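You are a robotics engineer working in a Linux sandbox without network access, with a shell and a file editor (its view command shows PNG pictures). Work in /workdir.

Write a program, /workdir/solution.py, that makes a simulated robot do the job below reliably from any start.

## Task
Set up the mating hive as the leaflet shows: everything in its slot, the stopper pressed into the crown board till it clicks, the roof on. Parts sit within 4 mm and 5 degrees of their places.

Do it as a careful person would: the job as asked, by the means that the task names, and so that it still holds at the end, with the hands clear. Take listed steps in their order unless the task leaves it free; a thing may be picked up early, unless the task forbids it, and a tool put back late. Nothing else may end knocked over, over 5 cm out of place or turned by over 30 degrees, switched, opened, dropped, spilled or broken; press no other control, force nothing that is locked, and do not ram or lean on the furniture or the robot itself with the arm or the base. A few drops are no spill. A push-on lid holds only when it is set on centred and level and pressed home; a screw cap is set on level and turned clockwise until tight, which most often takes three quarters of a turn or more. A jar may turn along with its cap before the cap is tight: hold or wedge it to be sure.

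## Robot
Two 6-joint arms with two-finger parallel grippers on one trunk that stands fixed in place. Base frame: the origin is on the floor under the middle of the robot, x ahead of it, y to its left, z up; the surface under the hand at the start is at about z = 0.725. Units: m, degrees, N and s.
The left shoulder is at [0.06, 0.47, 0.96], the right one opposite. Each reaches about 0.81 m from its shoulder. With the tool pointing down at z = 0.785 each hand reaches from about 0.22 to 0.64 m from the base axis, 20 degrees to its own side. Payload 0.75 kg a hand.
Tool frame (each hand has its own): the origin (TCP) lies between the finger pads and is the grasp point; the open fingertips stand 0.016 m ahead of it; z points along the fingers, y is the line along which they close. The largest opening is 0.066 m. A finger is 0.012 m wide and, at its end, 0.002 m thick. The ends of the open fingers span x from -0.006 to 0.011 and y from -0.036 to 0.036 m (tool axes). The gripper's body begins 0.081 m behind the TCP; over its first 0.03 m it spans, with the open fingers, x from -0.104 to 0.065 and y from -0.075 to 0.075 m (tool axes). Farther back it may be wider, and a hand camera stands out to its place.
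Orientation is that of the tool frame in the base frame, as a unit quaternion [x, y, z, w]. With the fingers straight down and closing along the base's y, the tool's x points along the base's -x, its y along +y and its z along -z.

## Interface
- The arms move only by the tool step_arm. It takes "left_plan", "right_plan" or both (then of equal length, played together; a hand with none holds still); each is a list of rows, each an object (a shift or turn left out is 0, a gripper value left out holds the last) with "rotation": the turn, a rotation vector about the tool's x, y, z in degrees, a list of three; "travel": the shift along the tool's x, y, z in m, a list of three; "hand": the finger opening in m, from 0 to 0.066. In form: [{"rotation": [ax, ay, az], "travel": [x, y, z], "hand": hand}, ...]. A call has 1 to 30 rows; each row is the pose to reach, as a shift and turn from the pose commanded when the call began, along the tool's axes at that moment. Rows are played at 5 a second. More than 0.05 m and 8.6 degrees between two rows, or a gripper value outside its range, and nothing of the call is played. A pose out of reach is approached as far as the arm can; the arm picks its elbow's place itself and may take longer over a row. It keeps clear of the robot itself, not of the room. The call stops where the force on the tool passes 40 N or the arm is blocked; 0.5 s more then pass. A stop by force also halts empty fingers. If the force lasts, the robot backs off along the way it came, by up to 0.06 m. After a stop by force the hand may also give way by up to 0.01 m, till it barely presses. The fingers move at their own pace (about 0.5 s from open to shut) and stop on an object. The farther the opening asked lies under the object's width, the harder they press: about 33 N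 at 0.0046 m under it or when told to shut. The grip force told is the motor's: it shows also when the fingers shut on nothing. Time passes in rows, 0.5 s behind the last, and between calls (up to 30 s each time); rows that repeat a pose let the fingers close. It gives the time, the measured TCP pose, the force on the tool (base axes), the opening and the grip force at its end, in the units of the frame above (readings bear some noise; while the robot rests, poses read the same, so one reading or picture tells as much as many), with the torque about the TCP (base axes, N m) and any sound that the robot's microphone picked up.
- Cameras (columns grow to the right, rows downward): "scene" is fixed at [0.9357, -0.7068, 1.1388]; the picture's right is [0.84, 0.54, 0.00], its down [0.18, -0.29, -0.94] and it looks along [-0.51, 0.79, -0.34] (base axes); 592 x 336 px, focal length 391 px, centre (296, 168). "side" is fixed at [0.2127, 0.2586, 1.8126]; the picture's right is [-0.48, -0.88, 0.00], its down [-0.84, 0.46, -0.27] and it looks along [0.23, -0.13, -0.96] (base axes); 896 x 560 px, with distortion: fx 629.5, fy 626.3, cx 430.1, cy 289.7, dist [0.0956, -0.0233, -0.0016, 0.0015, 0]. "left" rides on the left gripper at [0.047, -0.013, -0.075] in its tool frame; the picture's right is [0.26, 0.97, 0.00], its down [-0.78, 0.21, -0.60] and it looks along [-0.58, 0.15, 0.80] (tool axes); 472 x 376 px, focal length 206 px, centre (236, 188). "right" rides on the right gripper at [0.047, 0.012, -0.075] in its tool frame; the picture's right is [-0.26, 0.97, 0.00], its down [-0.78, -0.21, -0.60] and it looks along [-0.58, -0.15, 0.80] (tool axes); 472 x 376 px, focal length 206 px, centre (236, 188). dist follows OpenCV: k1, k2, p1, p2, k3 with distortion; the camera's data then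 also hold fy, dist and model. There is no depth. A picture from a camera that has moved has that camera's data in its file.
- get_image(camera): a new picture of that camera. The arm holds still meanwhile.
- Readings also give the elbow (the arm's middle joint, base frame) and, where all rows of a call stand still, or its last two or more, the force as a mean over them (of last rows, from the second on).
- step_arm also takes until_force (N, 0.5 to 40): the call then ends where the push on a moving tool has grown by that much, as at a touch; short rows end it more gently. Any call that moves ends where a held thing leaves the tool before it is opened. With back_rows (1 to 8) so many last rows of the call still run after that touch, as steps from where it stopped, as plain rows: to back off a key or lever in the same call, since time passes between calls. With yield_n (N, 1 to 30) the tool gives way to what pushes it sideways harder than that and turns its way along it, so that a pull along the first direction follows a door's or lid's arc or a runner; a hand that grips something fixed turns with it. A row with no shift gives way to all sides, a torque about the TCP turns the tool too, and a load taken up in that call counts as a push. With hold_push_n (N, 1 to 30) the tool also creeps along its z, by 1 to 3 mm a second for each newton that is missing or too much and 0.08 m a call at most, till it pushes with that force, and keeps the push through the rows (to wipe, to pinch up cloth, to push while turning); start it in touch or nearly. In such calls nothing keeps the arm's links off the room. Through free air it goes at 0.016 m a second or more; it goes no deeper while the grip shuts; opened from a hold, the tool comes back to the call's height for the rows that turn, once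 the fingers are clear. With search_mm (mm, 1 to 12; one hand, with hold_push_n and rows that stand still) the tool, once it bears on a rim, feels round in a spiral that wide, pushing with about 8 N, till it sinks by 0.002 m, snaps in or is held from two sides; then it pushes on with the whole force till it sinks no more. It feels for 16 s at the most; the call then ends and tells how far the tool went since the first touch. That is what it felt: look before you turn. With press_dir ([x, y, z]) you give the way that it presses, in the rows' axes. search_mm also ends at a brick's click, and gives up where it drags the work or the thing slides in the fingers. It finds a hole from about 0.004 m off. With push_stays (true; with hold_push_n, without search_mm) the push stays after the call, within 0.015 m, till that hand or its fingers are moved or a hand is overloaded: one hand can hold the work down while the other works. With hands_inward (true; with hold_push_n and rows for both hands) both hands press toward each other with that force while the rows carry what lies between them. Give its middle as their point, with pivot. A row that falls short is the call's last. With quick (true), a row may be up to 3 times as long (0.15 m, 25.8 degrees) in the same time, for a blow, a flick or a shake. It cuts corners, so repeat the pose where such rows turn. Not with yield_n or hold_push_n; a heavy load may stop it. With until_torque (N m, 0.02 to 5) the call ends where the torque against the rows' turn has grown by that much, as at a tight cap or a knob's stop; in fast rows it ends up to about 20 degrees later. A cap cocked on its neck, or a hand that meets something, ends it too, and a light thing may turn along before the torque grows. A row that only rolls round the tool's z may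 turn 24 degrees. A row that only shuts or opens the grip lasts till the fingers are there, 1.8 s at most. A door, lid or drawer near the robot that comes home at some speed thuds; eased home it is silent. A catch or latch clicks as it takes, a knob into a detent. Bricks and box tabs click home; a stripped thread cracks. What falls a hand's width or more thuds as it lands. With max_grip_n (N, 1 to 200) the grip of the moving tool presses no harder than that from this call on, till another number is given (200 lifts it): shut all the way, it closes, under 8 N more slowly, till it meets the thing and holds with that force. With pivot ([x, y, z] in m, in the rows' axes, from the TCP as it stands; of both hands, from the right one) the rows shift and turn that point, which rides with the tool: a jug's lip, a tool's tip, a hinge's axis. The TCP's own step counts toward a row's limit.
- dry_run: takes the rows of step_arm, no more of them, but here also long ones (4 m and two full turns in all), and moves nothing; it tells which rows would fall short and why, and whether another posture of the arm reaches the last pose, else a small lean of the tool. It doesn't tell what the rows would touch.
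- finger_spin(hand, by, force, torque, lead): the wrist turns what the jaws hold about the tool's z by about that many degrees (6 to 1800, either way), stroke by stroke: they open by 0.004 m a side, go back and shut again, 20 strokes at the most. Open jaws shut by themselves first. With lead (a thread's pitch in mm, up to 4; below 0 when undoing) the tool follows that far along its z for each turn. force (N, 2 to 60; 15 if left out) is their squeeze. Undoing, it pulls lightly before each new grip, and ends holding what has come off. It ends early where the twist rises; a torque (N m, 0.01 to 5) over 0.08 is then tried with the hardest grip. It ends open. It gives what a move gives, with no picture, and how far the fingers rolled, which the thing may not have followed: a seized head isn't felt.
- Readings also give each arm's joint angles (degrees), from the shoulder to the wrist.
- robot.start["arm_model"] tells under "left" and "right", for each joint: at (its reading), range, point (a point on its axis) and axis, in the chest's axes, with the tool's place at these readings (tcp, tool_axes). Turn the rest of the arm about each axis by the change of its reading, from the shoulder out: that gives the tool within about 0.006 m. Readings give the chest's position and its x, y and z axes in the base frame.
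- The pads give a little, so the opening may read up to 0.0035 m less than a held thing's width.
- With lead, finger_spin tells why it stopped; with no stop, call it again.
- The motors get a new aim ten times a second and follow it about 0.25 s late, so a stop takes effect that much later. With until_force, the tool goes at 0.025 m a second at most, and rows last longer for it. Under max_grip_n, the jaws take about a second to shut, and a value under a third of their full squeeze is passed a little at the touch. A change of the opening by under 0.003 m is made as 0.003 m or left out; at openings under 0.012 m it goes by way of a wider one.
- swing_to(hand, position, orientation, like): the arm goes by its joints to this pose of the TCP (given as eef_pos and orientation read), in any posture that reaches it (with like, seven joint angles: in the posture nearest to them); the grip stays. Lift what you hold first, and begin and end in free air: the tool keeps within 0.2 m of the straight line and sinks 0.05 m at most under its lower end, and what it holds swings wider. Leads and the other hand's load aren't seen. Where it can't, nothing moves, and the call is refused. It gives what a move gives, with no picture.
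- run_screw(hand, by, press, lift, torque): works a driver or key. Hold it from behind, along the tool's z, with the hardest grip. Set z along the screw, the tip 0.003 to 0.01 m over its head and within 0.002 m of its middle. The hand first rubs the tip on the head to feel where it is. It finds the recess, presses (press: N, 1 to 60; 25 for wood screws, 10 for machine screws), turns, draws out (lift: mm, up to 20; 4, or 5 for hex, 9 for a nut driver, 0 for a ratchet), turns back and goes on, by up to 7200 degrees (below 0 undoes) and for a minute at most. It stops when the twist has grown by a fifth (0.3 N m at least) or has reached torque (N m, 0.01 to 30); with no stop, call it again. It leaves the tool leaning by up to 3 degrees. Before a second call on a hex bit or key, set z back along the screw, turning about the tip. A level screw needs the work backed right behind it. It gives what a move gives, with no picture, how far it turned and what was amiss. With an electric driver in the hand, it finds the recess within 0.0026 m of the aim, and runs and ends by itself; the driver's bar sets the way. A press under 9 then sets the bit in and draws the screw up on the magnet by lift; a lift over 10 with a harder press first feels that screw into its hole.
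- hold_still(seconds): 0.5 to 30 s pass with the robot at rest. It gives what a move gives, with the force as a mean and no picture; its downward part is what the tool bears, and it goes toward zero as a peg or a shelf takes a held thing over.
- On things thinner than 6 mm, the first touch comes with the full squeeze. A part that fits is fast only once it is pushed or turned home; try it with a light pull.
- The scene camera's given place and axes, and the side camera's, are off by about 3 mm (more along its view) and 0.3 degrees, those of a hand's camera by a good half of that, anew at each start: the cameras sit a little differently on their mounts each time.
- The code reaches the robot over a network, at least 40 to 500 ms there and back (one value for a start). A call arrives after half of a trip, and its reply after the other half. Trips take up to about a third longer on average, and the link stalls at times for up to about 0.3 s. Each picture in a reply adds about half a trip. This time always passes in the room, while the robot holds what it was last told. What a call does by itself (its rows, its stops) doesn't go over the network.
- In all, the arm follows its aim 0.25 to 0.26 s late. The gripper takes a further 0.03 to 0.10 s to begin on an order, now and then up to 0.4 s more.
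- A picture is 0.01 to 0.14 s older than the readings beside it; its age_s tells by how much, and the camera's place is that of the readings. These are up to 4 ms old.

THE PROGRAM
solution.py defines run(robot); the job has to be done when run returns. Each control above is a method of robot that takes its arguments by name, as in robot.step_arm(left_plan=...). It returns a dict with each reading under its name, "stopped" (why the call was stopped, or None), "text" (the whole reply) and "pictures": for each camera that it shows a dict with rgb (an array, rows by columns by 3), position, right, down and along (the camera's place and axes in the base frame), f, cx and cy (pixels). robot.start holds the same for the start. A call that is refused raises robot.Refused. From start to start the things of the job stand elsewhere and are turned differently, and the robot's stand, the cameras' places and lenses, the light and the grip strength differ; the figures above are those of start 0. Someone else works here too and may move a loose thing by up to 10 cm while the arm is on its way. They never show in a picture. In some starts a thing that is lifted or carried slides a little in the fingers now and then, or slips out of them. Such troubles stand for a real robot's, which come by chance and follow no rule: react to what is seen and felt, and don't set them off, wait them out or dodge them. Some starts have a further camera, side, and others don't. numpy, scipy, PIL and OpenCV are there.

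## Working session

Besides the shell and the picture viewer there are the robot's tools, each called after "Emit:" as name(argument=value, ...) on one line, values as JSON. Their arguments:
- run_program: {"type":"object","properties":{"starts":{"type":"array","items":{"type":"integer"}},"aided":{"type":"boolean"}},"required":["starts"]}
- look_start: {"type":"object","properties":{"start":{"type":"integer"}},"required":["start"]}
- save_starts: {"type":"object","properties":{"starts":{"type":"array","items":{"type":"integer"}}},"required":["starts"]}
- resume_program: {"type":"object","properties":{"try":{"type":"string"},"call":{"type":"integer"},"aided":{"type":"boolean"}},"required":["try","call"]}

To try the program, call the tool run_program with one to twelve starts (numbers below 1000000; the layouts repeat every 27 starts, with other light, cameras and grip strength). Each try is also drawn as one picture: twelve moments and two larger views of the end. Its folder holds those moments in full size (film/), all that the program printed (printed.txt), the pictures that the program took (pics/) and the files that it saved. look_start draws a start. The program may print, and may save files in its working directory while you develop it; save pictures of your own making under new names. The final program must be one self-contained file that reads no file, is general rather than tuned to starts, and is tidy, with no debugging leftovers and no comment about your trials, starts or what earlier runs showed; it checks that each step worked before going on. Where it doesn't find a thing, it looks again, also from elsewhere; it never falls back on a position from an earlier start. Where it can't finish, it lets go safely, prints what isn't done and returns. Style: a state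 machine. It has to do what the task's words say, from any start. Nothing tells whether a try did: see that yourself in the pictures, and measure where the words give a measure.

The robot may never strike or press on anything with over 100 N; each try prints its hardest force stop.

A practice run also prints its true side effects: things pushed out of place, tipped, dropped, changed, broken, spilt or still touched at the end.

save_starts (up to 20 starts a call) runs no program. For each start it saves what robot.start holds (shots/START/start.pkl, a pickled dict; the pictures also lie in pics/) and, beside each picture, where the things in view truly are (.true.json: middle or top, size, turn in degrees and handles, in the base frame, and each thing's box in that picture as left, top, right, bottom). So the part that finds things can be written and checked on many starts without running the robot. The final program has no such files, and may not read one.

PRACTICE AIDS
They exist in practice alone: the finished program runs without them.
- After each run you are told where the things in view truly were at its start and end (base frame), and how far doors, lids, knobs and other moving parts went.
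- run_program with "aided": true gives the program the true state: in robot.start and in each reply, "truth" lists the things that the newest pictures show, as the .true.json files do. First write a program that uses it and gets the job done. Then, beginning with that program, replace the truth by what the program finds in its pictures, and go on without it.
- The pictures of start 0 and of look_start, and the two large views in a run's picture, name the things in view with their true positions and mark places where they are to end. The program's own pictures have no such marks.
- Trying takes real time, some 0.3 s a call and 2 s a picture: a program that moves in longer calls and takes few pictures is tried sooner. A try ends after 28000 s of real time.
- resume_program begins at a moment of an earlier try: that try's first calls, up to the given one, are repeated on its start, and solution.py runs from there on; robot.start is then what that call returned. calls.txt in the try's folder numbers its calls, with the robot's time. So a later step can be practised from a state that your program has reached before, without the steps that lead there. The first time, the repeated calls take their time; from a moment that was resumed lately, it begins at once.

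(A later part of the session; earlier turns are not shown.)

```bash
cd /workdir/runs; for r in 060_start1001 060_start1040; do echo == $r; grep -E "SLIPPED|spot|Trouble|seems|Not done|The hive is" $r/log.txt | sed -n '1,200p' | awk '/SLIPPED/{f=1} f' | cut -c1-190 | head -70; done
```

```text
== 060_start1001
  70   205s SLIPPED entrance slide 42 [([0.354, 0.16, 0.742], 14.0, 76)]
Trouble: dropped
  77   221s spot entrance slide 2 True 0.46/109 [0.35 0.16 0.74] 5.7s slide[-1.  2. -1.] y+0 t77/76
Trouble: not where it was: fondant feeder, entrance slide
 101   333s spot fondant feeder 2 True 0.78/302 [0.24 0.11 0.77] 0.6s feeder[ 0. -0.  0.] y+1 t0/0
 101   333s spot entrance slide 2 True 0.50/138 [0.36 0.16 0.73] 5.7s slide[-0.  1.  1.] y+0 t64/64
 139   452s spot entrance slide 2 True 0.61/118 [0.36 0.14 0.73] 5.5s slide[0. 1. 1.] y-0 t64/64
 160   525s spot entrance slide 2 True 0.51/142 [0.35 0.11 0.73] 5.7s slide[-0.  1.  1.] y-0 t64/64
 299   813s SLIPPED queen excluder 23 [([0.509, 0.155, 0.786], 131.0, 0)]
Trouble: dropped
 304   822s spot queen excluder 2 True 0.66/169 [0.51 0.15 0.79] 2.2s exclud[0. 0. 0.] y+0 t0/0
The queen excluder seems to have dropped into its place
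 378   957s SLIPPED fondant feeder 71 [([0.531, 0.129, 0.785], -49.0, 0)]
Trouble: dropped
 384   970s spot fondant feeder 2 True 0.71/192 [0.53 0.13 0.79] 5.9s feeder[0. 0. 0.] y+0 t0/0
The fondant feeder seems to have dropped into its place
 463  1135s SLIPPED comb frame 1 14 [([0.334, 0.06, 0.793], 18.0, 0)]
Trouble: dropped
 469  1148s spot comb frame 1 2 True 0.66/226 [0.33 0.06 0.79] 4.4s fr1[ 0. -2. -0.] y+0 t1/0
The comb frame 1 seems to have dropped into its place
 501  1229s SLIPPED comb frame 2 53 [([0.367, 0.071, 0.793], 18.0, 0)]
Trouble: dropped
 506  1242s spot comb frame 2 2 True 0.47/156 [0.37 0.06 0.79] 4.6s fr2[ 1. -7.  1.] y+1 t2/0
The comb frame 2 seems to have dropped into its place
 537  1318s SLIPPED comb frame 3 81 [([0.3, 0.05, 0.793], 18.0, 0)]
Trouble: dropped
 542  1330s spot comb frame 3 2 True 0.47/162 [0.3  0.06 0.79] 4.8s fr3[ 4.  6. -2.] y+0 t89/0
Trouble: the comb frame 3 is not in its place
 730  1664s SLIPPED comb frame 4 97 [([0.267, 0.038, 0.793], 18.0, 0)]
Trouble: dropped
 735  1673s spot comb frame 4 2 True 0.66/188 [0.26 0.04 0.79] 4.8s fr4[-6. -3.  1.] y+0 t8/0
The comb frame 4 seems to have dropped into its place
 765  1748s SLIPPED crown board 17 [([0.347, 0.066, 0.86], 18.0, 9)]
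Trouble: dropped
 770  1757s spot crown board 2 True 0.54/405 [0.35 0.07 0.86] 3.6s board[-1. -1.  0.] y+0 t9/9
Trouble: the left arm was stopped (stopped in row 1 (left hand): the force on the tool passed its limit at 40 N (the readings are from after the stop); the commanded pose is now the measured
Trouble: the left arm was stopped (stopped in row 5 (left hand): the force on the tool passed its limit at 43 N (the readings are from after the stop); the commanded pose is now the measured
Trouble: the left arm was stopped (stopped in row 5 (left hand): the force on the tool passed its limit at 42 N (the readings are from after the stop); the commanded pose is now the measured
Trouble: the left arm was stopped (stopped in row 6 (left hand): the force on the tool passed its limit at 40 N (the readings are from after the stop); the commanded pose is now the measured
Trouble: the left arm was stopped (stopped in row 4 (left hand): the force on the tool passed its limit at 40 N (the readings are from after the stop); the commanded pose is now the measured
Trouble: the crown board does not go in
Trouble: the crown board does not go in
1376  2675s spot crown board 2 True 0.76/430 [0.55 0.46 0.74] 2.3s board[-3. -2.  0.] y+0 t0/0
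Trouble: the fingers met something on their way to the crown board
Not done: crown board, stopper, hive roof
== 060_start1040
 106   264s SLIPPED entrance slide 17 [([0.389, -0.036, 0.765], -78.0, 3)]
Trouble: dropped
 115   288s spot entrance slide 2 True 0.52/70 [ 0.39 -0.03  0.76] 3.2s slide[-1.  3. -1.] y-1 t4/3
The entrance slide seems to have dropped into its place
 143   360s SLIPPED queen excluder 116 [([0.484, -0.105, 0.786], 102.0, 0)]
Trouble: dropped
 148   371s spot queen excluder 2 False  [ 0.48 -0.1   0.9 ] 2.2s 
 150   378s spot queen excluder 3 True 0.50/149 [ 0.48 -0.1   0.78] 3.4s exclud[ -0.   5. -10.] y-0 t90/0
Trouble: no way to take the queen excluder
 154   395s spot queen excluder 2 False  [ 0.48 -0.1   0.78] 2.2s 
 156   404s spot queen excluder 3 False  [ 0.48 -0.1   0.78] 3.2s 
 158   412s spot queen excluder 4 True 0.52/198 [ 0.48 -0.1   0.78] 4.0s exclud[ -1.   3. -10.] y-0 t90/0
Trouble: no way to take the queen excluder
 163   436s spot queen excluder 2 True 0.60/133 [ 0.48 -0.1   0.78] 2.1s exclud[ 1.  5. -9.] y+0 t90/0
Trouble: no way to take the queen excluder
 167   451s spot queen excluder 2 False  [ 0.48 -0.1   0.78] 2.2s 
 169   459s spot queen excluder 3 True 0.60/208 [ 0.48 -0.1   0.78] 3.0s exclud[ -2.   5. -10.] y+0 t90/0
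Trouble: no way to take the queen excluder
 173   476s spot queen excluder 2 True 0.61/136 [ 0.48 -0.1   0.78] 2.0s exclud[-1.  4. -9.] y+0 t90/0
Trouble: no way to take the queen excluder
 179   498s spot queen excluder 2 True 0.56/123 [ 0.48 -0.1   0.78] 2.1s exclud[-0.  4. -8.] y-0 t89/0
Trouble: no way to take the queen excluder
 185   522s spot leaflet 2 True 0.61/324 [ 0.76 -0.09  0.86] 0.6s 
 189   530s spot queen excluder 2 True 0.50/158 [ 0.48 -0.1   0.79] 2.0s exclud[-1.  4.  0.] y-0 t0/0
The queen excluder seems to have dropped into its place
 250   646s SLIPPED fondant feeder 76 [([0.493, -0.139, 0.785], -78.0, 0)]
Trouble: dropped
 255   656s spot leaflet 2 False  [ 0.76 -0.09  0.86] 0.5s 
 257   662s spot leaflet 3 False  [ 0.76 -0.09  0.86] 0.8s 
 259   667s spot leaflet 4 True 0.78/414 [ 0.76 -0.09  0.86] 1.0s 
 264   683s spot fondant feeder 2 True 0.65/150 [ 0.49 -0.14  0.78] 5.7s feeder[-4.  4. -1.] y-0 t1/0
The fondant feeder seems to have dropped into its place
Trouble: not where it was: frame holder
 284   744s spot frame holder 2 True 0.55/515 [ 0.56 -0.33  0.74] 4.5s holder[-1.  3.  0.] y+1 t0/0
 307   794s SLIPPED comb frame 1 83 [([0.473, -0.046, 0.793], -77.0, 0)]
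Trouble: dropped
 313   808s spot comb frame 1 2 True 0.50/214 [ 0.47 -0.04  0.79] 4.7s fr1[-3.  2. -1.] y+0 t3/0
The comb frame 1 seems to have dropped into its place
 356   900s SLIPPED comb frame 2 12 [([0.48, -0.081, 0.793], -78.0, 0)]
Trouble: dropped
 363   916s spot comb frame 2 2 True 0.58/233 [ 0.48 -0.07  0.79] 4.3s fr2[-3.  8. -0.] y-0 t176/0
Trouble: no way to take the comb frame 2
 369   938s spot comb frame 2 2 True 0.56/186 [ 0.48 -0.08  0.79] 4.1s fr2[-3.  2.  1.] y-0 t1/0
The comb frame 2 seems to have dropped into its place
 419  1046s SLIPPED comb frame 3 5 [([0.464, -0.011, 0.793], -78.0, 0)]
Trouble: dropped
 426  1063s spot comb frame 3 2 False  [ 0.46 -0.01  0.8 ] 4.2s 
 430  1079s spot comb frame 3 3 False  [ 0.46 -0.01  0.8 ] 5.4s 
 432  1090s spot comb frame 3 4 False  [ 0.46 -0.01  0.8 ] 5.8s 
 434  1101s spot comb frame 3 5 False  [ 0.46 -0.01  0.8 ] 6.9s 
 456  1166s spot comb frame 3 10 True 0.44/123 [ 0.46 -0.01  0.79] 11.0s fr3[-3.  3. -2.] y-0 t88/0
Trouble: the left arm was stopped (stopped in row 7 (left hand): the arm was blocked; the commanded pose is now the measured one)
Trouble: the left arm was stopped (stopped in row 7 (left hand): the arm was blocked; the commanded pose is now the measured one)
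 480  1221s spot comb frame 3 2 True 0.57/179 [ 0.24 -0.16  0.78] 3.4s fr3[-213.  -89.  -18.] y+74 t80/0
Trouble: the comb frame 3 is not between the fingers
 500  1268s spot comb frame 3 2 False  [ 0.24 -0.16  0.77] 2.2s 
 502  1277s spot comb frame 3 3 False  [ 0.24 -0.16  0.77] 3.6s 
 504  1287s spot comb frame 3 4 False  [ 0.24 -0.16  0.77] 4.4s 
 506  1298s spot comb frame 3 5 False  [ 0.24 -0.16  0.77] 5.6s 
 528  1366s spot comb frame 3 10 True 0.46/178 [0.44 0.   0.79] 10.0s fr3[ 1. -0. -2.] y-0 t90/0
Trouble: not where it was: comb frame 3
 540  1400s spot comb frame 3 2 False  [0.44 0.   0.79] 4.1s 
 543  1416s spot comb frame 3 3 False  [0.44 0.   0.79] 6.0s 
 546  1433s spot comb frame 3 4 False  [0.44 0.   0.79] 7.0s 
 548  1444s spot comb frame 3 5 False  [0.44 0.   0.79] 7.4s 
 570  1511s spot comb frame 3 10 True 0.44/215 [0.44 0.   0.79] 10.4s fr3[-1.  2. -2.] y-0 t89/0
Trouble: the comb frame 3 does not go in
Trouble: the comb frame 3 does not go in
Trouble: the comb frame 3 does not go in
Trouble: the comb frame 3 is not in its place
```

```bash
cd /workdir/dev; cat src/e_arm.py | sed -n 1,228p
```

```text
# ------------------------------------------------------------------ the arms

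class Trouble(Exception):
    """A step did not work out."""


# Degrees by which each joint rests off its command: by weight (SAG) and, against its last
# motion, by friction (DRAG). Columns: constant, then per metre of lever of elbow, wrist, hand.
SAG = np.array([(0, 0, 0, 0), (0.164, 1.54, -0.06, 1.535), (-0.103, 0, 0.51, 1.2),
                (0, 0, 0, 6.04), (0.047, 0, 0, 1.77), (0, 0, 0, 0)])
DRAG = np.array([(0.15, 0, 0, 0), (0.052, 0.39, 0.06, 1.285), (0.27, 0, 0.07, 0.425),
                 (0.13, 0, 0, 0), (0.153, 0, 0, 0.43), (0.13, 0, 0, 0)])
HAND_MASS = 0.5
WIDE = 0.066
TIP = shift(3.5, 0, 16)
FINGERTIPS = np.array([(0, 0.03, 0.01), (0, -0.03, 0.01), (0, 0, -0.02)])


def paced(path):
    """The rows after the first, with more between them where the arm is stretched: there, speed reads as a great force."""
    rows = []
    for a, b in zip(path, path[1:]):
        ease = np.clip((min(a[2], b[2]) - 11) / 48, 0.2, 1) ** 1.5
        n = int(np.abs((b - a)[1:3] / (4.5, 6.5)).max() / ease) + 1
        rows += [a + (b - a) * (k + 1) / n for k in range(n)]
    return rows


class Sight(Node):
    """A hand's camera as it stood at given joint readings."""

    def __init__(self, arm):
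        self.arm, self.read, self.basis_of, self.cached = arm, arm.read, (None, None), None

    @property
    def world(self):
        arm = self.arm
        if self.basis_of[0] is not arm.error or self.basis_of[1] is not arm.camera.T:
            self.basis_of = arm.error, arm.camera.T
            self.cached = links(arm.shoulder, self.read + arm.error)[-1] @ arm.camera.T
        return self.cached

    def sway(self, size):
        arm, M = self.arm, np.zeros((6, size))
        M[:, arm.slot] = adjoint(inv(arm.camera.T)) @ jacobian(arm.shoulder, self.read + arm.error)
        M[:, arm.camera.slot] = np.eye(6)
        return M


class Arm(Node):
    """An arm's tool frame. Its uncertain quantities are the errors of the joint readings."""

    def __init__(self, side, robot, belief, call):
        super().__init__(side)
        self.belief, self.call, self.refusal = belief, call, robot.Refused
        self.mirror = 1 if side == "left" else -1
        self.signs = np.array([-self.mirror, 1, 1, -self.mirror, 1, -self.mirror])
        self.shoulder = np.array([0.06, 0.47 * self.mirror, 0.96])
        self.home = np.array([-15.0 * self.mirror, -15, 100, 0, 90, 0])
        self.error, self.read, self.way, self.bias = np.zeros(6), None, np.ones(6), np.zeros((2, 6))
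        self.load, self.load_grip, self.mass, self.held_width, self.opening = None, None, 0, 0, WIDE
        belief.reset(self, np.diag(np.radians([1.2, 1.2, 1.2, 3, 2.2, 3])))
        self.sense(robot.start)
        self.aim, self.aim_is_exact = self.T, False
        self.camera = Node(side + " camera", inv(self.T) @ camera_pose(robot.start["pictures"][side]), self)
        belief.reset(self.camera, spread(1.3, 1.3, 2.5, 0.2, 0.2, 0.2))

    @property
    def q(self):
        return self.read + self.error

    def state(self):
        return self.error

    def nudge(self, state, step):
        self.error = state + np.degrees(step)
        self.T = links(self.shoulder, self.q)[-1]

    def basis(self):
        return jacobian(self.shoulder, self.q)

    def sense(self, reply):
        """Takes the readings in; the tool's pose refines the rounded joint angles."""
        q = np.delete(reply[self.name + "_joint angles"], 2) * self.signs
        told = pose(reply[self.name + "_eef_pos"], Rotation.from_quat(reply[self.name + "_orientation"]).as_matrix())
        weight = 1 / np.array([5e-5] * 3 + [6e-4] * 3)
        A = np.vstack([jacobian(self.shoulder, q) * weight[:, None], np.eye(6) / 5e-4])
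        off = np.r_[step_between(links(self.shoulder, q)[-1], told) * weight, np.zeros(6)]
        q = q + np.degrees(np.linalg.lstsq(A, off, rcond=None)[0])
        if self.read is not None:
            moved = np.abs(q - self.read)
            self.belief.loosen(self, np.diag(np.radians(0.013 * np.sqrt(moved + moved.mean()))))
        self.read, self.width = q, reply[self.name + "_width"]
        self.nudge(self.error, np.zeros(6))

    def hand(self):
        """The boxes of the gripper and of what it holds, in the tool frame."""
        boxes = gripper(self.width)
        return boxes + self.load.shape.solid.moved(self.load.T) if self.load else boxes

    def boxes(self, q=None):
        frames = links(self.shoulder, self.q if q is None else q)
        return gripper(self.width).moved(frames[6]) + FOREARM_BOX.moved(frames[2]) + UPPER_ARM_BOX.moved(frames[1])

    def droop(self, path, ways, push=0):
        """How far the joints will rest off their commands along a path, the fingertips pushing down with so many N."""
        frames = links(self.shoulder, path)
        origins, axes = frames[:, :6, :3, 3], (frames[:, :6, :3, :3] @ JOINT_AXES[:, :, None])[..., 0]

        def lever(frame, point):
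            return (np.cross(apply(frames[:, frame], [point]) - origins, (0, 0, -1)) * axes).sum(2)

        hand = lever(6, (0, 0, -0.1)) - push / (9.81 * HAND_MASS) * lever(6, TIP[:3, 3])
        if self.load:
            hand += self.mass / HAND_MASS * lever(6, apply(self.load.T, self.load.shape.middle))
        levers = np.stack([lever(2, (0, 0, 0)), lever(4, (0, 0, 0)), hand], 2)
        drag = DRAG[:, 0] + np.abs((levers * DRAG[:, 1:]).sum(2))
        return SAG[:, 0] + (levers * SAG[:, 1:]).sum(2) - ways * drag + np.where(ways > 0, *self.bias)

    def follow(self, path, learn=0.0, push=0):
        """Plays joint angles, one set a row, making up for sag and friction."""
        path, ways, turning = paced([self.q, *path]), [], self.q
        for q in path:
            onward = (q - turning) * self.way
            self.way = np.where(onward < -0.02, -self.way, self.way)
            turning = np.where((onward > 0) | (onward < -0.02), q, turning)
            ways.append(self.way)
        path, ways = np.vstack([self.q, path, path[-1]]), np.array([ways[0], *ways, ways[-1]])
        self.play(links(self.shoulder, path - self.error - self.droop(path, ways, push))[:, -1])
        if self.miss(links(self.shoulder, path[-1])[-1]) > 0.04:
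            self.lose_aim()
            raise Trouble(f"the {self.name} arm did not get there")
        miss = np.clip(self.q - path[-1], -1.5, 1.5)
        change = learn * miss * np.minimum(0.5 + np.abs(miss), 1) * np.where([self.way > 0, self.way < 0], 1, 0.5)
        self.bias = np.clip(self.bias + change, -2.5, 2.5)

    def play(self, poses):
        """Commands the tool to the poses in turn, with more rows between them where they are far apart."""
        rows = []
        for A, B in zip([self.aim, *poses], poses):
            step = step_between(A, B)
            n = int(max(np.linalg.norm(step[:3]) / 0.046, np.linalg.norm(step[3:]) / 0.14)) + 1
            rows += [A @ step_pose(step * (k + 1) / n) for k in range(n)]
        for chunk in np.array_split(rows, math.ceil(len(rows) / 28)):
            steps = [step_between(self.aim, T) for T in chunk]
            plan = [{"travel": s[:3].tolist(), "rotation": np.degrees(s[3:]).tolist()} for s in steps]
            stop = self.take_aim(self.call("step_arm", **{self.name + "_plan": plan}), chunk)
            if stop:
                raise Trouble(f"the {self.name} arm {stop}")

    def take_aim(self, reply, rows):
        """Keeps track of the commanded pose after a call with these rows. Tells why it ended early, if it did."""
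        short = re.search(r"out of reach.*?row (\d+)", reply["text"])
        self.aim = rows[min(int(short[1]), len(rows)) - 1 if short else -1]
        self.aim_is_exact &= not short
        if reply["stopped"]:
            self.lose_aim()
            return f"was stopped ({reply['stopped']})"
        return "fell short" if np.linalg.norm((self.aim - rows[-1])[:3, 3]) > 0.008 else None

    def bear_down(self, T, push):
        """With the tool held up near a pose, makes the fingertips push straight down."""
        q = joints_for(self.shoulder, T[None])
        goal = links(self.shoulder, q - self.error - self.droop(q, 0 * q, push))[0, -1]
        self.play(self.aim @ step_poses(np.outer((0.3, 0.6, 0.85, 1, 1, 1), step_between(self.aim, goal))))

    def lose_aim(self):
        """After a stop the commanded pose can only be guessed."""
        self.aim_is_exact = False
        self.aim = links(self.shoulder, self.read - self.droop(self.q[None], 0 * self.way[None])[0])[-1]

    def travel(self, chain):
        """Goes by straight lines in joint space through free air."""
        if not self.aim_is_exact:
            q = self.read - self.droop(self.q[None], 0 * self.way[None])[0]
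            T = links(self.shoulder, q)[-1]
            with suppress(self.refusal):
                reply = self.call("swing_to", hand=self.name, position=T[:3, 3].tolist(), like=np.insert(q * self.signs, 2, 0).tolist(),
                                  orientation=Rotation.from_matrix(T[:3, :3]).as_quat().tolist())
                self.aim_is_exact = True
                self.take_aim(reply, [T])
        path = []
        for a, b in zip(chain, chain[1:]):
            n = int(np.abs((b - a) / (3.5, 3.5, 5, 7, 6, 9)).max()) + 3
            path += list(a + (b - a) * (1 - np.cos(np.linspace(0.6, math.pi, n)))[:, None] / 2)
        self.follow(np.array(path), learn=0.3)

    def glide(self, goal, pace=0.012, learn=0.5, push=0):
        """Moves the tool along a straight line, easing off at the end."""
        step = step_between(self.T, goal)
        n = int(max(np.linalg.norm(step[:3]) / pace, np.linalg.norm(step[3:]) / 0.08) + 2.5)
        share = 1 - (1 - np.arange(1, n + 1) / n) ** 1.7
        poses = self.T @ step_poses(step * share[:, None])
        if leeway(self.shoulder, poses).min() < min(-2, leeway(self.shoulder, self.T) - 1):
            raise Trouble(f"the {self.name} arm cannot reach there")
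        self.follow(joints_for(self.shoulder, poses), learn, push)

    def miss(self, goal, points=FINGERTIPS):
        """How far the worst of some points on the tool is off its goal; height counts little."""
        return np.linalg.norm((apply(self.T, points) - apply(goal, points)) * (1, 1, 0.35), axis=1).max()

    def settle(self, goal, within=0.8 * MM, points=FINGERTIPS):
        for _ in range(4):
            if self.miss(goal, points) > within:
                self.glide(goal)

    def grip(self, opening):
        if abs(opening - self.opening) > MM:
            self.opening = opening
            self.take_aim(self.call("step_arm", **{self.name + "_plan": [{"hand": float(opening)}] * 3}), [self.aim])

    def open(self):
        self.grip(WIDE)

    def hold(self, thing, grip):
        self.load, self.load_grip, self.mass, self.held_width = thing, grip, thing.mass, self.width

    def has_lost_load(self):
        return self.load is not None and self.width < 0.4 * self.held_width

    def picture(self, other):
        picture = Picture(self.call("get_image", camera=self.name)["pictures"][self.name], Sight(self))
        picture.cover(apply(self.T, finger_hulls(self.width)), 3)
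        picture.cover(apply(other.T, finger_hulls(other.width)), 3)
        picture.cover(other.boxes().corners()[-6:], 2)
        return picture
```

```bash
cd /workdir/dev; grep -n "def at_rest" -A22 src/*.py; grep -n "class Boxes" -A62 src/a_geometry.py; ls /workdir/runs/*/cases/*.pkl | sed 's/.*runs\/\([0-9]*\)_.*_\([a-z0-9]*\).pkl/\2/' | sort | uniq -c; cat sp.py
```

```text
src/g_plan.py:414:def at_rest(thing, others):
src/g_plan.py-415-    """The thing's pose; laid down if it is nearly so, and has nothing else to rest on."""
src/g_plan.py-416-    flat = laid_down(thing)
src/g_plan.py-417-    gaps = thing.shape.solid.gaps(np.array([thing.T, flat]), sum((other.boxes() for other in others), TRUNK))
src/g_plan.py-418-    return flat if angle_between(flat, thing.T) < 15 and gaps.min() > 0.004 else thing.T
src/g_plan.py-419-
src/g_plan.py-420-
src/g_plan.py-421-def both_fit(one, two, gap):
src/g_plan.py-422-    """Whether one hand can come into its grip, and the other leave its own, with a gap between them."""
src/g_plan.py-423-    return all(grip_gaps([a], EYE, gripper(b.width).moved(b.T))[0] > gap for a, b in ((one, two), (two, one)))
src/g_plan.py-424-
src/g_plan.py-425-
src/g_plan.py-426-def shortest_chain(nodes, free):
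src/g_plan.py-427-    """The shortest way from the first node to the second along free edges, which are tried lazily."""
src/g_plan.py-428-    length = np.linalg.norm((nodes[:, None] - nodes) * (1, 1, 1, 0.4, 0.5, 0.2), axis=2) + 5
src/g_plan.py-429-    tried = set()
src/g_plan.py-430-    while True:
src/g_plan.py-431-        cost, before = dijkstra(length, indices=0, return_predecessors=True)
src/g_plan.py-432-        if np.isinf(cost[1]):
src/g_plan.py-433-            return None
src/g_plan.py-434-        chain = [1]
src/g_plan.py-435-        while chain[0]:
src/g_plan.py-436-            chain.insert(0, before[chain[0]])
111:class Boxes:
112-    """Oriented boxes: a pose and three half sizes each."""
113-
114-    def __init__(self, poses, halves):
115-        self.poses, self.halves = np.reshape(poses, (-1, 4, 4)), np.reshape(halves, (-1, 3))
116-
117-    @classmethod
118-    def of(cls, spans):
119-        """From rows (x0, x1, y0, y1, z0, z1) in mm."""
120-        spans = np.array([s[:6] for s in spans], float).reshape(-1, 3, 2) * MM
121-        return cls([pose(c) for c in spans.mean(2)], np.ptp(spans, axis=2) / 2)
122-
123-    def __add__(self, other):
124-        return Boxes(np.vstack([self.poses, other.poses]), np.vstack([self.halves, other.halves]))
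125-
126-    def moved(self, T):
127-        return Boxes(T @ self.poses, self.halves)
128-
129-    def corners(self):
130-        return apply(self.poses, CORNERS * self.halves[:, None])
131-
132-    def gaps(self, poses, others, far=0.04):
133-        """The least gap to the others, up to far, with these boxes at each of the poses."""
134-        placed = np.reshape(poses, (-1, 1, 4, 4)) @ self.poses
135-        out = np.full(len(placed), far)
136-        back = inv(others.poses)
137-        radius = np.linalg.norm(self.halves, axis=1)
138-        for first in range(0, len(placed), 100):
139-            mine = placed[first:first + 100]
140-            local = np.abs(apply(back, mine[..., :3, 3].reshape(-1, 3))) - others.halves[:, None]
141-            near = np.linalg.norm(np.maximum(local, 0), axis=2).reshape(len(back), len(mine), -1) < radius + far
142-            b, n, a = np.nonzero(near)
143-            np.minimum.at(out, n + first, separation(back[b] @ mine[n, a], others.halves[b], self.halves[a]))
144-        return out
145-
146-    def hide(self, origins, targets):
147-        """Whether a box lies between each origin and its target."""
148-        back = inv(self.poses)
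149-        a, b = apply(back, origins), apply(back, targets)
150-        d = np.where(np.abs(b - a) < 1e-9, 1e-9, b - a)
151-        one, two = (-self.halves[:, None] - a) / d, (self.halves[:, None] - a) / d
152-        enter, leave = np.minimum(one, two).max(2), np.maximum(one, two).min(2)
153-        return ((enter < leave) & (leave > 0) & (enter < 0.98)).any(0)
154-
155-
156-def separation(T, a, b):
157-    """Separating axis gaps between boxes a at the origin and boxes b at the poses T."""
158-    R, t = T[:, :3, :3], T[:, :3, 3]
159-    A = np.abs(R)
160-    best = np.maximum((np.abs(t) - a - (A * b[:, None]).sum(2)).max(1),
161-                      (np.abs((R * t[:, :, None]).sum(1)) - b - (A * a[:, :, None]).sum(1)).max(1))
162-    for i in range(3):
163-        j, k = (i + 1) % 3, (i + 2) % 3
164-        apart = np.abs(t[:, k, None] * R[:, j] - t[:, j, None] * R[:, k])
165-        reach = (a[:, j, None] * A[:, k] + a[:, k, None] * A[:, j]
166-                 + np.roll(b, -1, 1) * np.roll(A[:, i], -2, 1) + np.roll(b, -2, 1) * np.roll(A[:, i], -1, 1))
167-        length = np.sqrt(np.maximum(1 - R[:, i] ** 2, 1e-9))
168-        best = np.maximum(best, np.where(length > 0.05, (apart - reach) / length, -1).max(1))
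169-    return best
170-
171-
172-# ------------------------------------------------------------------ the robot's build
173-
     32 board
     67 exclud
     23 feeder
     18 fr1
     13 fr2
     33 fr3
     11 fr4
     18 roof
    231 slide
     72 stoppe
from dev import *
import glob
for d in sorted(sum((glob.glob(f'/workdir/runs/{p}*') for p in sys.argv[1:]),[])):
    run=os.path.basename(d)
    if not os.path.exists(d+'/log.txt'): continue
    txt=open(d+'/log.txt').read()
    m=re.search(r'(\d+) +\d+s take (\w+) stopper tilt (\d+)',txt)
    if not m: continue
    n0=int(m[1]); f=open(d+'/log.pkl','rb'); n=-1; rows=[]; S=None; side=m[2]; grip=None; first=None; snap=None
    while True:
        try: name,arg,rep=pickle.load(f)
        except EOFError: break
        if not isinstance(rep,dict): continue
        n+=1
        if n<n0: continue
        s=[u for u in rep.get('truth') or () if u['name']=='stopper']
        if s: S=s[0]
        if name=='get_image' or S is None: continue
        for sd in ('left','right'):
            if rep[sd+'_grasp_force']>20 and .02<rep[sd+'_width']<.028:
                z=rep[sd+'_eef_pos'][2]; F=rep[sd+'_ft_force'][2]
                if grip is None: grip=round((z-S['centre'][2])*1000,1)
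                if S['centre'][2]<.853 and S['centre'][2]>.84 and F>5 and not snap: rows.append('%.0fN:%.1f/%.0f/%d'%(F,z*1000-850,S['centre'][2]*1000-850,S['tilt']))
        if 'snap' in str(rep.get('heard')): snap=n; rows.append('SNAP'); break
    print(run,'tilt',m[3],'grip dz',grip,' '.join(rows[:9]))
```

```bash
cd /workdir/dev; cat src/g_plan.py
```

```text
# ------------------------------------------------------------------ planning

Plan = namedtuple("Plan", "cost arm grip push", defaults=(None, None))
Push = namedtuple("Push", "heading weight ready first last")
RISE = 100
ANYTHING = Boxes.of([(0, 1000, -700, 700, 700, 870)])
BOUNDS = Boxes.of([(800, 1000, -1000, 1000, 700, 1050), *both((740, 1000, 360, 1000, 700, 1060), 1),
                   *both((-300, 1000, 670, 1000, 0, 2000), 1)])


def strain(arm, poses, limit=4):
    """A cost for coming near the arm's limits at any of the poses along the third axis from the end."""
    least = leeway(arm.shoulder, poses).min(-1)
    return np.where(least < limit, np.inf, (np.maximum(20 - least, 0) / 10) ** 2)


def squeeze(gaps):
    """A cost for narrow gaps."""
    return np.where(gaps < 0.8 * MM, np.inf, (np.maximum(0.007 - gaps, 0) / 0.004) ** 2)


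def between(a, b, degrees=4.0):
    """Joint angles from just after a to b."""
    n = int(np.abs(b - a).max() / degrees) + 1
    return a + (b - a) * np.linspace(0, 1, n + 1)[1:, None]


def sliding(A, B):
    """Poses on the table from just after A to B."""
    angle, way = step_between(A, B)[5], (B - A)[:3, 3]
    n = int(max(abs(angle) / 0.05, np.linalg.norm(way) / 0.008)) + 1
    shares = np.arange(1, n + 1)[:, None] / n
    return list(step_poses(np.c_[A[:3, 3] + shares * way, (math.atan2(A[1, 0], A[0, 0]) + shares * angle) * Z]))


class Planner:
    def __init__(self, arms, hive, things, rng):
        self.arms, self.hive, self.things, self.rng = arms, hive, things, rng
        self.searching, self.ground = True, FIELD
        self.shunned, self.laid, self.tried, self.blocked = Counter(), Counter(), [], []

    def other(self, arm):
        return self.arms[arm is self.arms[0]]

    def room(self, *without, table=True):
        """The boxes of the furniture and of all known things but those that ride on the given ones."""
        room = TRUNK + BOUNDS + TABLE_TOP if table else TRUNK + BOUNDS
        if self.searching:
            room += ANYTHING
        for thing in self.things:
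            if thing.known and not any(thing.rides_on(w) for w in without):
                room += thing.boxes()
        return room

    def route(self, arm, goal):
        """Joint angles that lead to the goal clear of everything, or None."""
        room, hand = self.room(arm) + self.other(arm).boxes(), arm.hand()

        def measure(path):
            frames = links(arm.shoulder, path)
            return np.minimum(hand.gaps(frames[:, 6], room), FOREARM_BOX.gaps(frames[:, 2], room)), frames[:, 6]

        end_gaps, ends = measure(np.array([arm.q, goal]))
        if end_gaps[1] < 0.002:
            return None

        def free(a, b):
            gaps, poses = measure(between(a, b, 1.5))
            away = np.linalg.norm(poses[:, None, :3, 3] - ends[:, :3, 3], axis=2)
            return np.all(gaps >= np.minimum((end_gaps - 0.003 + 8 * margin * away).min(1), margin))

        vias = np.array([pose(unit((arm.shoulder - T[:3, 3]) * (1, 1, 0)) * inward + Z * up) @ T
                         for T in ends for up in (0.05, 0.11, 0.18) for inward in (0, 0.07)])
        nodes = np.vstack([arm.q, goal, arm.home, joints_for(arm.shoulder, vias)[leeway(arm.shoulder, vias) > 0]])
        for margin in (0.03, 0.03, 0.02, 0.012):
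            chain = shortest_chain(nodes, free)
            if chain:
                return [nodes[k] for k in chain]
            more = nodes[self.rng.integers(len(nodes), size=60)] + self.rng.normal(size=(60, 6)) * (15, 12, 15, 20, 15, 30)
            more = np.clip(more, JOINT_LOW, JOINT_HIGH)
            nodes = np.vstack([nodes, more[measure(more)[0] > 0.035][:15]])
        return None

    def lookouts(self, arm, focus, room, distances, tilts, more=()):
        """Tool poses in free air from which the camera looks at a point."""
        ways = np.array([rz(a) @ ry(tilt) @ DOWN for a in range(0, 360, 15) for tilt in tilts])
        offsets = np.array([shift(z=-d) @ rz(roll) @ rx(-20) for d in distances for roll in range(0, 360, 45)])
        tools = (pose(focus) @ ways[:, None] @ offsets @ inv(arm.camera.T)).reshape(-1, 4, 4)
        for place in self.blocked:
            tools = tools[np.linalg.norm(tools[:, :3, 3] - place, axis=1) > 0.12]
        tools = np.array([*more, *self.rng.permutation(tools[leeway(arm.shoulder, tools) > 8])[:500]]).reshape(-1, 4, 4)
        forearms = links(arm.shoulder, joints_for(arm.shoulder, tools))[:, 2]
        return tools[np.minimum(gripper(WIDE).gaps(tools, room), FOREARM_BOX.gaps(forearms, room)) > 0.035][:200]

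    def fresh_view(self, focus, pictures):
        """An empty hand and its pose for looking at a point from near, and from elsewhere than in the pictures."""
        options = []
        for arm in (arm for arm in self.arms if not arm.load):
            room = self.room() + self.other(arm).boxes() if self.other(arm).load else self.room()
            for tool in self.lookouts(arm, focus, room, (250, 300, 360, 440), (10, 20, 30, 40)):
                eye = (tool @ arm.camera.T)[:3, 3]
                apart = min([0.16] + [np.linalg.norm(eye - p.camera.world[:3, 3]) for p in pictures])
                hidden = room.hide(eye[None], focus + CORNERS[1::2] * (0.04, 0.04, 0.01)).mean()
                effort = np.abs(joints_for(arm.shoulder, tool) - arm.q).max() / 4000
                options.append((np.linalg.norm(eye - focus) / 2 - apart + hidden / 4 + effort, arm, tool))
        return min(options, key=lambda option: option[0])[1:] if options else (None, None)

    def viewpoint(self, arm, targets, focus, room):
        """The tool pose from which the camera best measures the targets, given as (shape, pose)."""
        tools = self.lookouts(arm, focus, room, (160, 210, 270, 350), (12, 27, 42, 57), [arm.T])
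        if not len(tools):
            return None
        q = joints_for(arm.shoulder, tools)
        cost = 0.15 * (np.abs(q - arm.q).max(1) > 1) + 0.002 * np.abs(q - arm.q).max(1)
        for shape, T in targets:
            near = np.argsort(np.linalg.norm(apply(T, shape.points) - focus, axis=1) * self.rng.uniform(0.3, 1, len(shape.points)))
            some = self.rng.permutation(near[:max(70, len(near) // 2)])[:70]
            points, along = apply(T, shape.points[some]), shape.ways[some] @ T[:3, :3].T
            cost += [self.vagueness(arm, tool, points, along, focus, room) for tool in tools]
        return tools[np.argmin(cost)]

    @staticmethod
    def vagueness(arm, tool, points, along, focus, room):
        """The logarithm of the error left after seeing these edge points from a tool pose."""
        camera = tool @ arm.camera.T
        local, eye = apply(inv(camera), points), camera[:3, 3]
        seen = (np.abs(local[:, :2]) < local[:, 2:] * (1.05, 0.82)).all(1)
        seen &= ~room.hide(eye[None], points) & ~OPEN_FINGERS.hide(arm.camera.T[None, :3, 3], apply(inv(tool), points))
        ray = points[seen] - eye
        normal = np.cross(unit(ray), along[seen]) / np.linalg.norm(ray, axis=1, keepdims=True)
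        J = np.c_[normal, np.cross(points[seen] - focus, normal) / 0.06]
        return 0.5 * math.log(np.trace(np.linalg.inv(J.T @ J + 0.5 * np.eye(6))))

    def pick_costs(self, thing, grips, rise=RISE):
        """For each arm and grip, the cost of taking the thing from where it is."""
        if isinstance(thing.parent, Arm):
            return np.where([[arm.load is thing and g is arm.load_grip for g in grips] for arm in self.arms], 0, np.inf)
        poses = thing.world @ np.array([g.T for g in grips])
        way = np.stack([poses, poses @ shift(z=-BACK_OFF), shift(z=rise) @ poses], 1)
        cost = np.array([strain(arm, way) for arm in self.arms]) + [g.cost for g in grips]
        for tool in self.tried:
            apart = inv(tool) @ poses
            cost += 1.5 * (apart[:, 1, 1] * apart[:, 2, 2]) ** 30 * (np.linalg.norm(apart[:, :3, 3], axis=1) < 0.025)
        within = np.flatnonzero(np.isfinite(cost).any(0))
        room = sum((t.boxes() for t in self.things if t.parent is thing), self.room(thing))
        if len(within):
            cost[:, within] += squeeze(grip_gaps([grips[k] for k in within], thing.world, room))
        return cost

    def place_costs(self, part, hives, room=None):
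        """For each hive pose, arm, goal and grip, the cost of seating the part."""
        final = np.flatnonzero([g.final for g in part.grips])
        grips = [part.grips[k] for k in final]
        poses = np.array(part.goals)[:, None] @ np.array([g.T for g in grips])
        way = hives[:, None, None, None] @ np.stack([poses, poses @ shift(z=-BACK_OFF), part.stops[0] @ poses], 2)
        room = HIVE.solid if room is None else HIVE.solid + room.moved(inv(hives[0]))
        cost = np.array([squeeze(grip_gaps(grips, goal, room, True) + 0.002) for goal in part.goals])
        out = np.full((len(hives), 2, len(part.goals), len(part.grips)), np.inf, np.float32)
        out[..., final] = np.stack([strain(arm, way) + cost for arm in self.arms], 1)
        return out

    def plan(self, part):
        """The cheapest way to get a part seated: directly, by the other hand, after laying it down anew, or after a push."""
        pick = self.pick_costs(part, part.grips)
        place = self.place_costs(part, self.hive.world[None], self.room(part, self.hive))[0].min(1)
        cost = pick + np.minimum(place, detours(part, place.min(1))[:, None] + 3 * self.laid[part])
        for k in np.argsort(pick + [4 * g.final for g in part.grips], axis=None)[:16]:
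            a, g = np.unravel_index(k, pick.shape)
            if pick[a, g] + HANDOVER_COST + place[1 - a].min() < cost.min():
                passing = self.handover(self.arms[a], part, part.grips[g], place[1 - a], 4 * MM)
                cost[a, g] = min(cost[a, g], pick[a, g] + HANDOVER_COST + passing[0])
        a, g = np.unravel_index(cost.argmin(), cost.shape)
        plans = [Plan(cost[a, g], self.arms[a], part.grips[g])]
        least = PUSH_COST + place.min() + self.shunned[part]
        if is_pushable(part) and cost[a, g] > least + 2 and (pick.min() > 2 or not part.stands):
            pushing = self.pushes(part)[0]
            plans.append(pushing._replace(cost=least + pushing.cost))
        return min(plans, key=lambda plan: plan.cost)

    def distance(self, thing):
        return min(np.linalg.norm((thing.centre() - arm.shoulder)[:2]) for arm in self.arms)

    def pushes(self, part):
        """Plans, the best first, for pushing a light part with the fingertips to where it is easier to take."""
        room, around, others = self.room(), self.room(part), self.room(part, table=False)
        start, hand, plans = part.T, gripper(0), [Plan(np.inf, None)]
        grips = [g for g, gap in zip(part.grips, grip_gaps(part.grips, laid_down(part), TABLE_TOP)) if gap > MM]
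        farthest = max(self.distance(part) - 0.01, 0.66)
        for heading, length in product(range(0, 360, 15), (0.03, 0.06, 0.09)) if grips else ():
            way = rz(heading)[:3, 0]
            shifts = np.array([pose(way * d) for d in np.linspace(0, length, 5)])
            gaps = part.shape.solid.gaps(shifts @ start, others, 0.05)
            if gaps[1:].min() < min(gaps[0], 0.012) or not self.on_table(part.shape, shifts[-1:] @ start, 0.02)[0]:
                continue
            part.T = shifts[-1] @ laid_down(part)
            next_push = 8 + 40 * max(self.distance(part) - 0.5, 0) if self.distance(part) < farthest else np.inf
            cost = min(self.pick_costs(part, grips[::len(grips) // 100 + 1]).min(), next_push)
            cost += 30 * (0.05 - gaps[-1]) + 10 * length + self.shunned[heading]
            part.T, best = start, Plan(plans[0].cost + 4, None)
            for (tip, lead, weight, extra), arm in product(touches(part, way), self.arms):
                tools = pose(tip) @ LEANS[:, None]
                poses = np.concatenate([pose(lead) @ tools @ shift(z=-BACK_OFF), pose(lead) @ tools, shifts @ tools], 1)
                costs = cost + extra + strain(arm, poses) / 2 + 1 + LEANS[:, 2, 2]
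                k = np.argsort(costs)[:min(60, (costs < best.cost).sum())]
                if len(k):
                    ahead, behind = hand.gaps(poses[k, :2], room, 0.008), hand.gaps(poses[k, 2:], around, 0.008)
                    clear = np.hstack([ahead.reshape(len(k), -1), behind.reshape(len(k), -1)]).min(1)
                    costs = costs[k] + squeeze(clear + 0.002 * (clear > 0.002))
                    if costs.min() < best.cost:
                        best = Plan(costs.min(), arm, push=Push(heading, weight, *poses[k[costs.argmin()], (1, 2, -1)]))
            if best.push:
                plans = sorted(plans + [best], key=lambda plan: plan.cost)
        return plans

    def handover(self, giver, part, held, place, gap=2 * MM):
        """The cost, the other hand's grip and the part's pose for passing a held part on."""
        cost = place + [g.cost for g in part.grips]
        for g in np.argsort(cost)[:min(40, np.isfinite(cost).sum())]:
            if both_fit(held, part.grips[g], gap):
                meeting = self.meeting(giver, held.T, part.grips[g].T)
                if meeting is not None:
                    return cost[g], part.grips[g], meeting
        return np.inf, None, None

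    def goal_for(self, arm, part, width):
        """The goal at which the arm can seat the part as it holds it now, or None."""
        grip, room = Grip(inv(part.T), width, WIDE, 0, True), self.room(part, self.hive).moved(inv(self.hive.world)) + HIVE.solid
        tools = np.array(part.goals) @ grip.T
        way = self.hive.world @ np.stack([tools, tools @ shift(z=-BACK_OFF), part.stops[0] @ tools], 1)
        cost = strain(arm, way, -1) + [squeeze(grip_gaps([grip], goal, room, True)[0] + 0.005) for goal in part.goals]
        return part.goals[cost.argmin()] if np.isfinite(cost.min()) else None

    def aside(self, arm, part, rest):
        """A free spot to lay the held part on, a given way up, from which it is cheap to take it again, or None."""
        held, room, hand = part.T, self.room(part), gripper(min(arm.width + 2 * RELEASE, WIDE))
        foot, tips = apply(rest, part.shape.hull)[:, 2].min(), hand.moved(rest @ inv(held)).corners()[..., 2].min()
        rest = pose(-Z * np.clip(tips, foot - 0.012, foot)) @ rest
        spots = step_poses(self.rng.uniform((0.3, -0.52, TABLE, 0, 0, -math.pi), (0.58, 0.52, TABLE, 0, 0, math.pi), (2500, 6))) @ rest
        spots = spots[self.on_table(part.shape, spots, 0.01)]
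        tools = spots @ inv(held)
        cost = strain(arm, np.stack([tools, tools @ shift(z=-BACK_OFF), shift(z=60) @ tools], 1))
        spots, tools, cost = (x[np.isfinite(cost)] for x in (spots, tools, cost))
        cost += squeeze(hand.gaps(tools, room, 0.008) + 0.002)
        gaps = part.shape.solid.gaps(spots, self.room(part, table=False), 0.09)
        cost += np.where(gaps < 0.02, np.inf, (0.09 - gaps) * 30)
        options, count = [], min(60, np.isfinite(cost).sum())
        for k in {*np.argsort(cost)[:count:4], *np.argsort(cost + 60 * np.abs(spots[:, 1, 3]))[:count:6]}:
            part.parent, part.T = None, spots[k]
            options.append((cost[k] + self.plan(part).cost, k))
        part.parent, part.T = arm, held
        return spots[min(options)[1]] if options else None

    def meeting(self, giver, held, taken):
        """A pose of a part in the air at which both arms reach their grips on it, or None."""
        taker, room = self.other(giver), self.room(giver)
        poses = step_poses(np.pad(np.random.default_rng(0).uniform((0.3, -0.06, 0.93), (0.46, 0.06, 1.08), (3000, 3)), ((0, 0), (0, 3))))
        poses[:, :3, :3] = Rotation.random(3000, random_state=0).as_matrix()
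        back = np.array([EYE, shift(z=-2 * BACK_OFF)])
        least = np.min([leeway(arm.shoulder, poses[:, None] @ T @ back) for arm, T in ((giver, held), (taker, taken))], (0, 2))
        for k in np.argsort(-least)[:min(20, (least > 10).sum())]:
            one, two = (arm.boxes(joints_for(arm.shoulder, poses[k] @ T)) for arm, T in ((giver, held), (taker, taken)))
            elbows = Boxes(one.poses[-2:], one.halves[-2:]), Boxes(two.poses[-2:], two.halves[-2:])
            if min(one.gaps(EYE, room + elbows[1]), two.gaps(EYE, room + elbows[0])) > 0.035:
                return poses[k]
        return None

    def on_table(self, shape, poses, overhang):
        """Whether the shape, at each pose, keeps to the part of the table that the things were found on."""
        corners = apply(poses, shape.hull)[..., :2]
        return np.all((corners > self.ground[0] - overhang) & (corners < self.ground[1] + overhang), (1, 2))

    def drag(self, goal, vias):
        """The cheapest way to slide the hive to a pose: cost, arm, grip and the hive's poses."""
        hive, room = self.hive, self.room(self.hive)
        start, poses, others = hive.world, np.array([g.T for g in hive.grips]), self.room(self.hive, table=False)
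        ends = self.pick_costs(hive, hive.grips, 0) + squeeze(grip_gaps(hive.grips, goal, room))
        ends += [strain(arm, goal @ poses[:, None] @ shift(z=-2 * BACK_OFF)[None]) + (np.inf if arm.load else 0) for arm in self.arms]
        options = []
        for via in (start, *vias) if np.isfinite(ends.min()) else ():
            way = np.array([*sliding(start, via), *sliding(via, goal)])
            if len(options) < 12 and is_free(way, others):
                cost = ends + [strain(arm, way @ poses[:, None]) for arm in self.arms] + len(way) / 25
                options += [(cost[a, g], a, g, way) for a, g in zip(*np.nonzero(np.isfinite(cost)))]
        for cost, a, g, way in sorted(options, key=lambda option: option[0]):
            arm, grip = self.arms[a], hive.grips[g]
            steady = np.abs(np.diff(joints_for(arm.shoulder, way @ grip.T), axis=0)).max() < 45
            if steady and gripper(grip.width).gaps(way @ grip.T, room).min() > 0.008:
                return cost, arm, grip, way
        return np.inf, None, None, None

    def effort(self, parts, bound=np.inf):
        """The cost of seating the parts in turn, with the hive where it is thought to be."""
        total = 0
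        for part in parts:
            total += min(self.plan(part).cost, 5 * HOPELESS if part is parts[0] else HOPELESS)
            part.known = False
            if total > bound:
                break
        for part in parts:
            part.known = True
        return total

    def station(self, parts):
        """A better place for the hive to take the parts, as drag gives it, or None."""
        hive, start, room = self.hive, self.hive.T, self.room(self.hive, table=False)
        least, choice = self.effort(parts) - MOVING_COST + HOPELESS * is_cramped(start)[0], None
        spots = step_poses(self.rng.uniform((0.28, -0.25, TABLE, 0, 0, -math.pi), (0.55, 0.25, TABLE, 0, 0, math.pi), (12000, 6)))
        spots = spots[self.on_table(HIVE, spots, 0.03) & ~is_cramped(spots, 0.017)]
        spots = spots[HIVE_BLOCK.gaps(spots, room, 0.02) > 0.014][:900]
        vias = [T for T in sorted(spots, key=lambda T: len(sliding(start, T)))[:200:4] if is_free(sliding(start, T), room)]
        guess = np.linalg.norm(spots[:, :3, 3] - start[:3, 3], axis=1) * 4
        hive.known = False
        for part in parts:
            cap = 5 * HOPELESS if part is parts[0] else HOPELESS
            if part.shape is not STOPPER:
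                guess += np.minimum(self.rough_costs(part, spots, part is parts[0]), cap)
            part.known = False
        for thing in (hive, *parts):
            thing.known = True
        tried = []
        for k in np.argsort(guess):
            if guess[k] > least or len(tried) >= (14 if least < 5 * HOPELESS else 40):
                break
            if any(np.abs(apply(spots[k], HIVE.hull) - apply(T, HIVE.hull)).max() < 0.025 for T in tried):
                continue
            drag = self.drag(spots[k], vias)
            if drag[0] < least:
                tried.append(spots[k])
                hive.T = spots[k]
                cost = drag[0] + self.effort(parts, least - drag[0])
                hive.T = start
                if cost < least:
                    least, choice = cost, drag
        return choice

    def rough_costs(self, part, spots, thorough):
        """A quick guess at the cost of a part for each of many poses of the hive."""
        pick = self.pick_costs(part, part.grips)
        final = np.flatnonzero([g.final for g in part.grips])
        place = self.place_costs(part, spots).min(2)
        taken = np.tile(pick.min(1), (len(spots), 1))
        for a, costs in enumerate(pick if thorough else ()):
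            taken[:, a] = np.inf
            for g in np.argsort(costs)[:40:4]:
                hand = gripper(part.grips[g].opening).moved(part.world @ part.grips[g].T)
                taken[:, a] = np.minimum(taken[:, a], costs[g] + squeeze(HIVE_BLOCK.gaps(spots, hand, 0.01)))
        direct = (pick[:, final] + place[:, :, final]).min((1, 2))
        passed = (taken + place.min(2)[:, ::-1]).min(1) + HANDOVER_COST
        laid, pushed = (taken + detours(part, place.min(2))).min(1), np.inf
        for cost, _, _, push in self.pushes(part)[:-1][:20] if thorough and is_pushable(part) and pick.min() > 2 else ():
            swept = part.boxes().moved(push.last @ inv(push.first))
            for T in (push.ready @ shift(z=-BACK_OFF), push.ready, push.last):
                swept += gripper(0).moved(T)
            pushed = np.minimum(pushed, PUSH_COST + cost + squeeze(HIVE_BLOCK.gaps(spots, swept, 0.01)))
        return np.min([direct, passed, laid, pushed + place.min((1, 2))], 0)


HANDOVER_COST, PUSH_COST, ASIDE_COST, MOVING_COST, HOPELESS = 6, 16, 13, 3, 14
LEANS = np.array([rz(a) @ ry(tilt) @ DOWN @ rz(roll) @ inv(TIP) for tilt in (0, 15, 30, 40, 46, 51)
                  for a in range(0, 360, 15 if tilt else 360) for roll in range(0, 360, 30)])
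LEANS = LEANS[gripper(0).gaps(pose(Z * (TABLE + 0.006)) @ LEANS, TABLE_TOP) > 0.002]
HIVE_BLOCK = Boxes.of([(-119, 119, -66, 66, 0, 118), (PORCH - 36, PORCH + 36, -88, -66, 0, 44)])
OPEN_FINGERS = Boxes(gripper(WIDE).poses[:-len(PALM.poses)], gripper(WIDE).halves[:-len(PALM.poses)])


def detours(part, place):
    """Each arm's cost of laying the part down and having it seated from there, given each arm's cost of seating it.
    The slide comes to lie on its knob, so that the arm that takes it up has to pass it on."""
    same = 2 * HOPELESS if part.shape is SLIDE else 0
    return np.minimum(place + same, place[..., ::-1]) + (ASIDE_COST if part.stands else np.inf)


def is_free(way, room):
    """Whether the hive keeps clear along a way, or at least comes no nearer to things than it is."""
    gaps = HIVE_BLOCK.gaps(np.array(way), room, 0.01)
    return gaps.min() > min(0.008, max(gaps[0] - 0.001, 0.002))


def is_cramped(hives, margin=0.01):
    """Whether the roof would come too near the robot, for each pose of the hive."""
    return ROOF.solid.gaps(hives, TRUNK, 0.02) < margin


def is_pushable(part):
    """Whether a part lies low on the table, so that a push won't tip it over."""
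    return part.parent is None and apply(part.T, part.shape.hull)[:, 2].max() < TABLE + 0.065 and part.shape not in (CROWN, ROOF)


def touches(part, way):
    """Where the fingertips can move a part a given way, from behind or by bearing on its top:
    the point, the shift from there to where they come down, the force to bear with and a cost."""
    hull, centre = apply(part.T, part.shape.hull), part.centre()
    rear = centre - way * ((centre - hull) @ way).max()
    for height in (0.006, 0.016):
        if hull[:, 2].max() > TABLE + height - 0.003:
            yield np.r_[rear[:2], TABLE + height], -0.014 * way, 0, 100 * (height - 0.006)
    depth, _, normal = cast([part], centre + Z / 10, -Z[None])
    if normal[0] @ unit(Z - 0.5 * way) > 0.82 and depth[0] < 1 and np.abs(laid_down(part) - part.T).max() < 0.12:
        yield centre + Z * (0.1 - depth[0]), 0.009 * Z, 5, 1.5


def laid_down(thing):
    """The nearest pose in which a thing rests on the table."""
    rest = max(thing.rests, key=lambda R: R[2, :3] @ thing.world[2, :3])
    flat = thing.world[:3, :3] @ rest[:3, :3].T
    T = rz(math.degrees(math.atan2(flat[1, 0] - flat[0, 1], flat[0, 0] + flat[1, 1]))) @ rest
    T[:3, 3] = thing.centre() - apply(T, thing.shape.middle)
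    T[2, 3] += TABLE - apply(T, thing.shape.hull)[:, 2].min()
    return T


def at_rest(thing, others):
    """The thing's pose; laid down if it is nearly so, and has nothing else to rest on."""
    flat = laid_down(thing)
    gaps = thing.shape.solid.gaps(np.array([thing.T, flat]), sum((other.boxes() for other in others), TRUNK))
    return flat if angle_between(flat, thing.T) < 15 and gaps.min() > 0.004 else thing.T


def both_fit(one, two, gap):
    """Whether one hand can come into its grip, and the other leave its own, with a gap between them."""
    return all(grip_gaps([a], EYE, gripper(b.width).moved(b.T))[0] > gap for a, b in ((one, two), (two, one)))


def shortest_chain(nodes, free):
    """The shortest way from the first node to the second along free edges, which are tried lazily."""
    length = np.linalg.norm((nodes[:, None] - nodes) * (1, 1, 1, 0.4, 0.5, 0.2), axis=2) + 5
    tried = set()
    while True:
        cost, before = dijkstra(length, indices=0, return_predecessors=True)
        if np.isinf(cost[1]):
            return None
        chain = [1]
        while chain[0]:
            chain.insert(0, before[chain[0]])
        for a, b in zip(chain, chain[1:]):
            if (a, b) not in tried and not free(nodes[a], nodes[b]):
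                length[a, b] = length[b, a] = np.inf
                break
            tried.add((a, b))
        else:
            return chain
```

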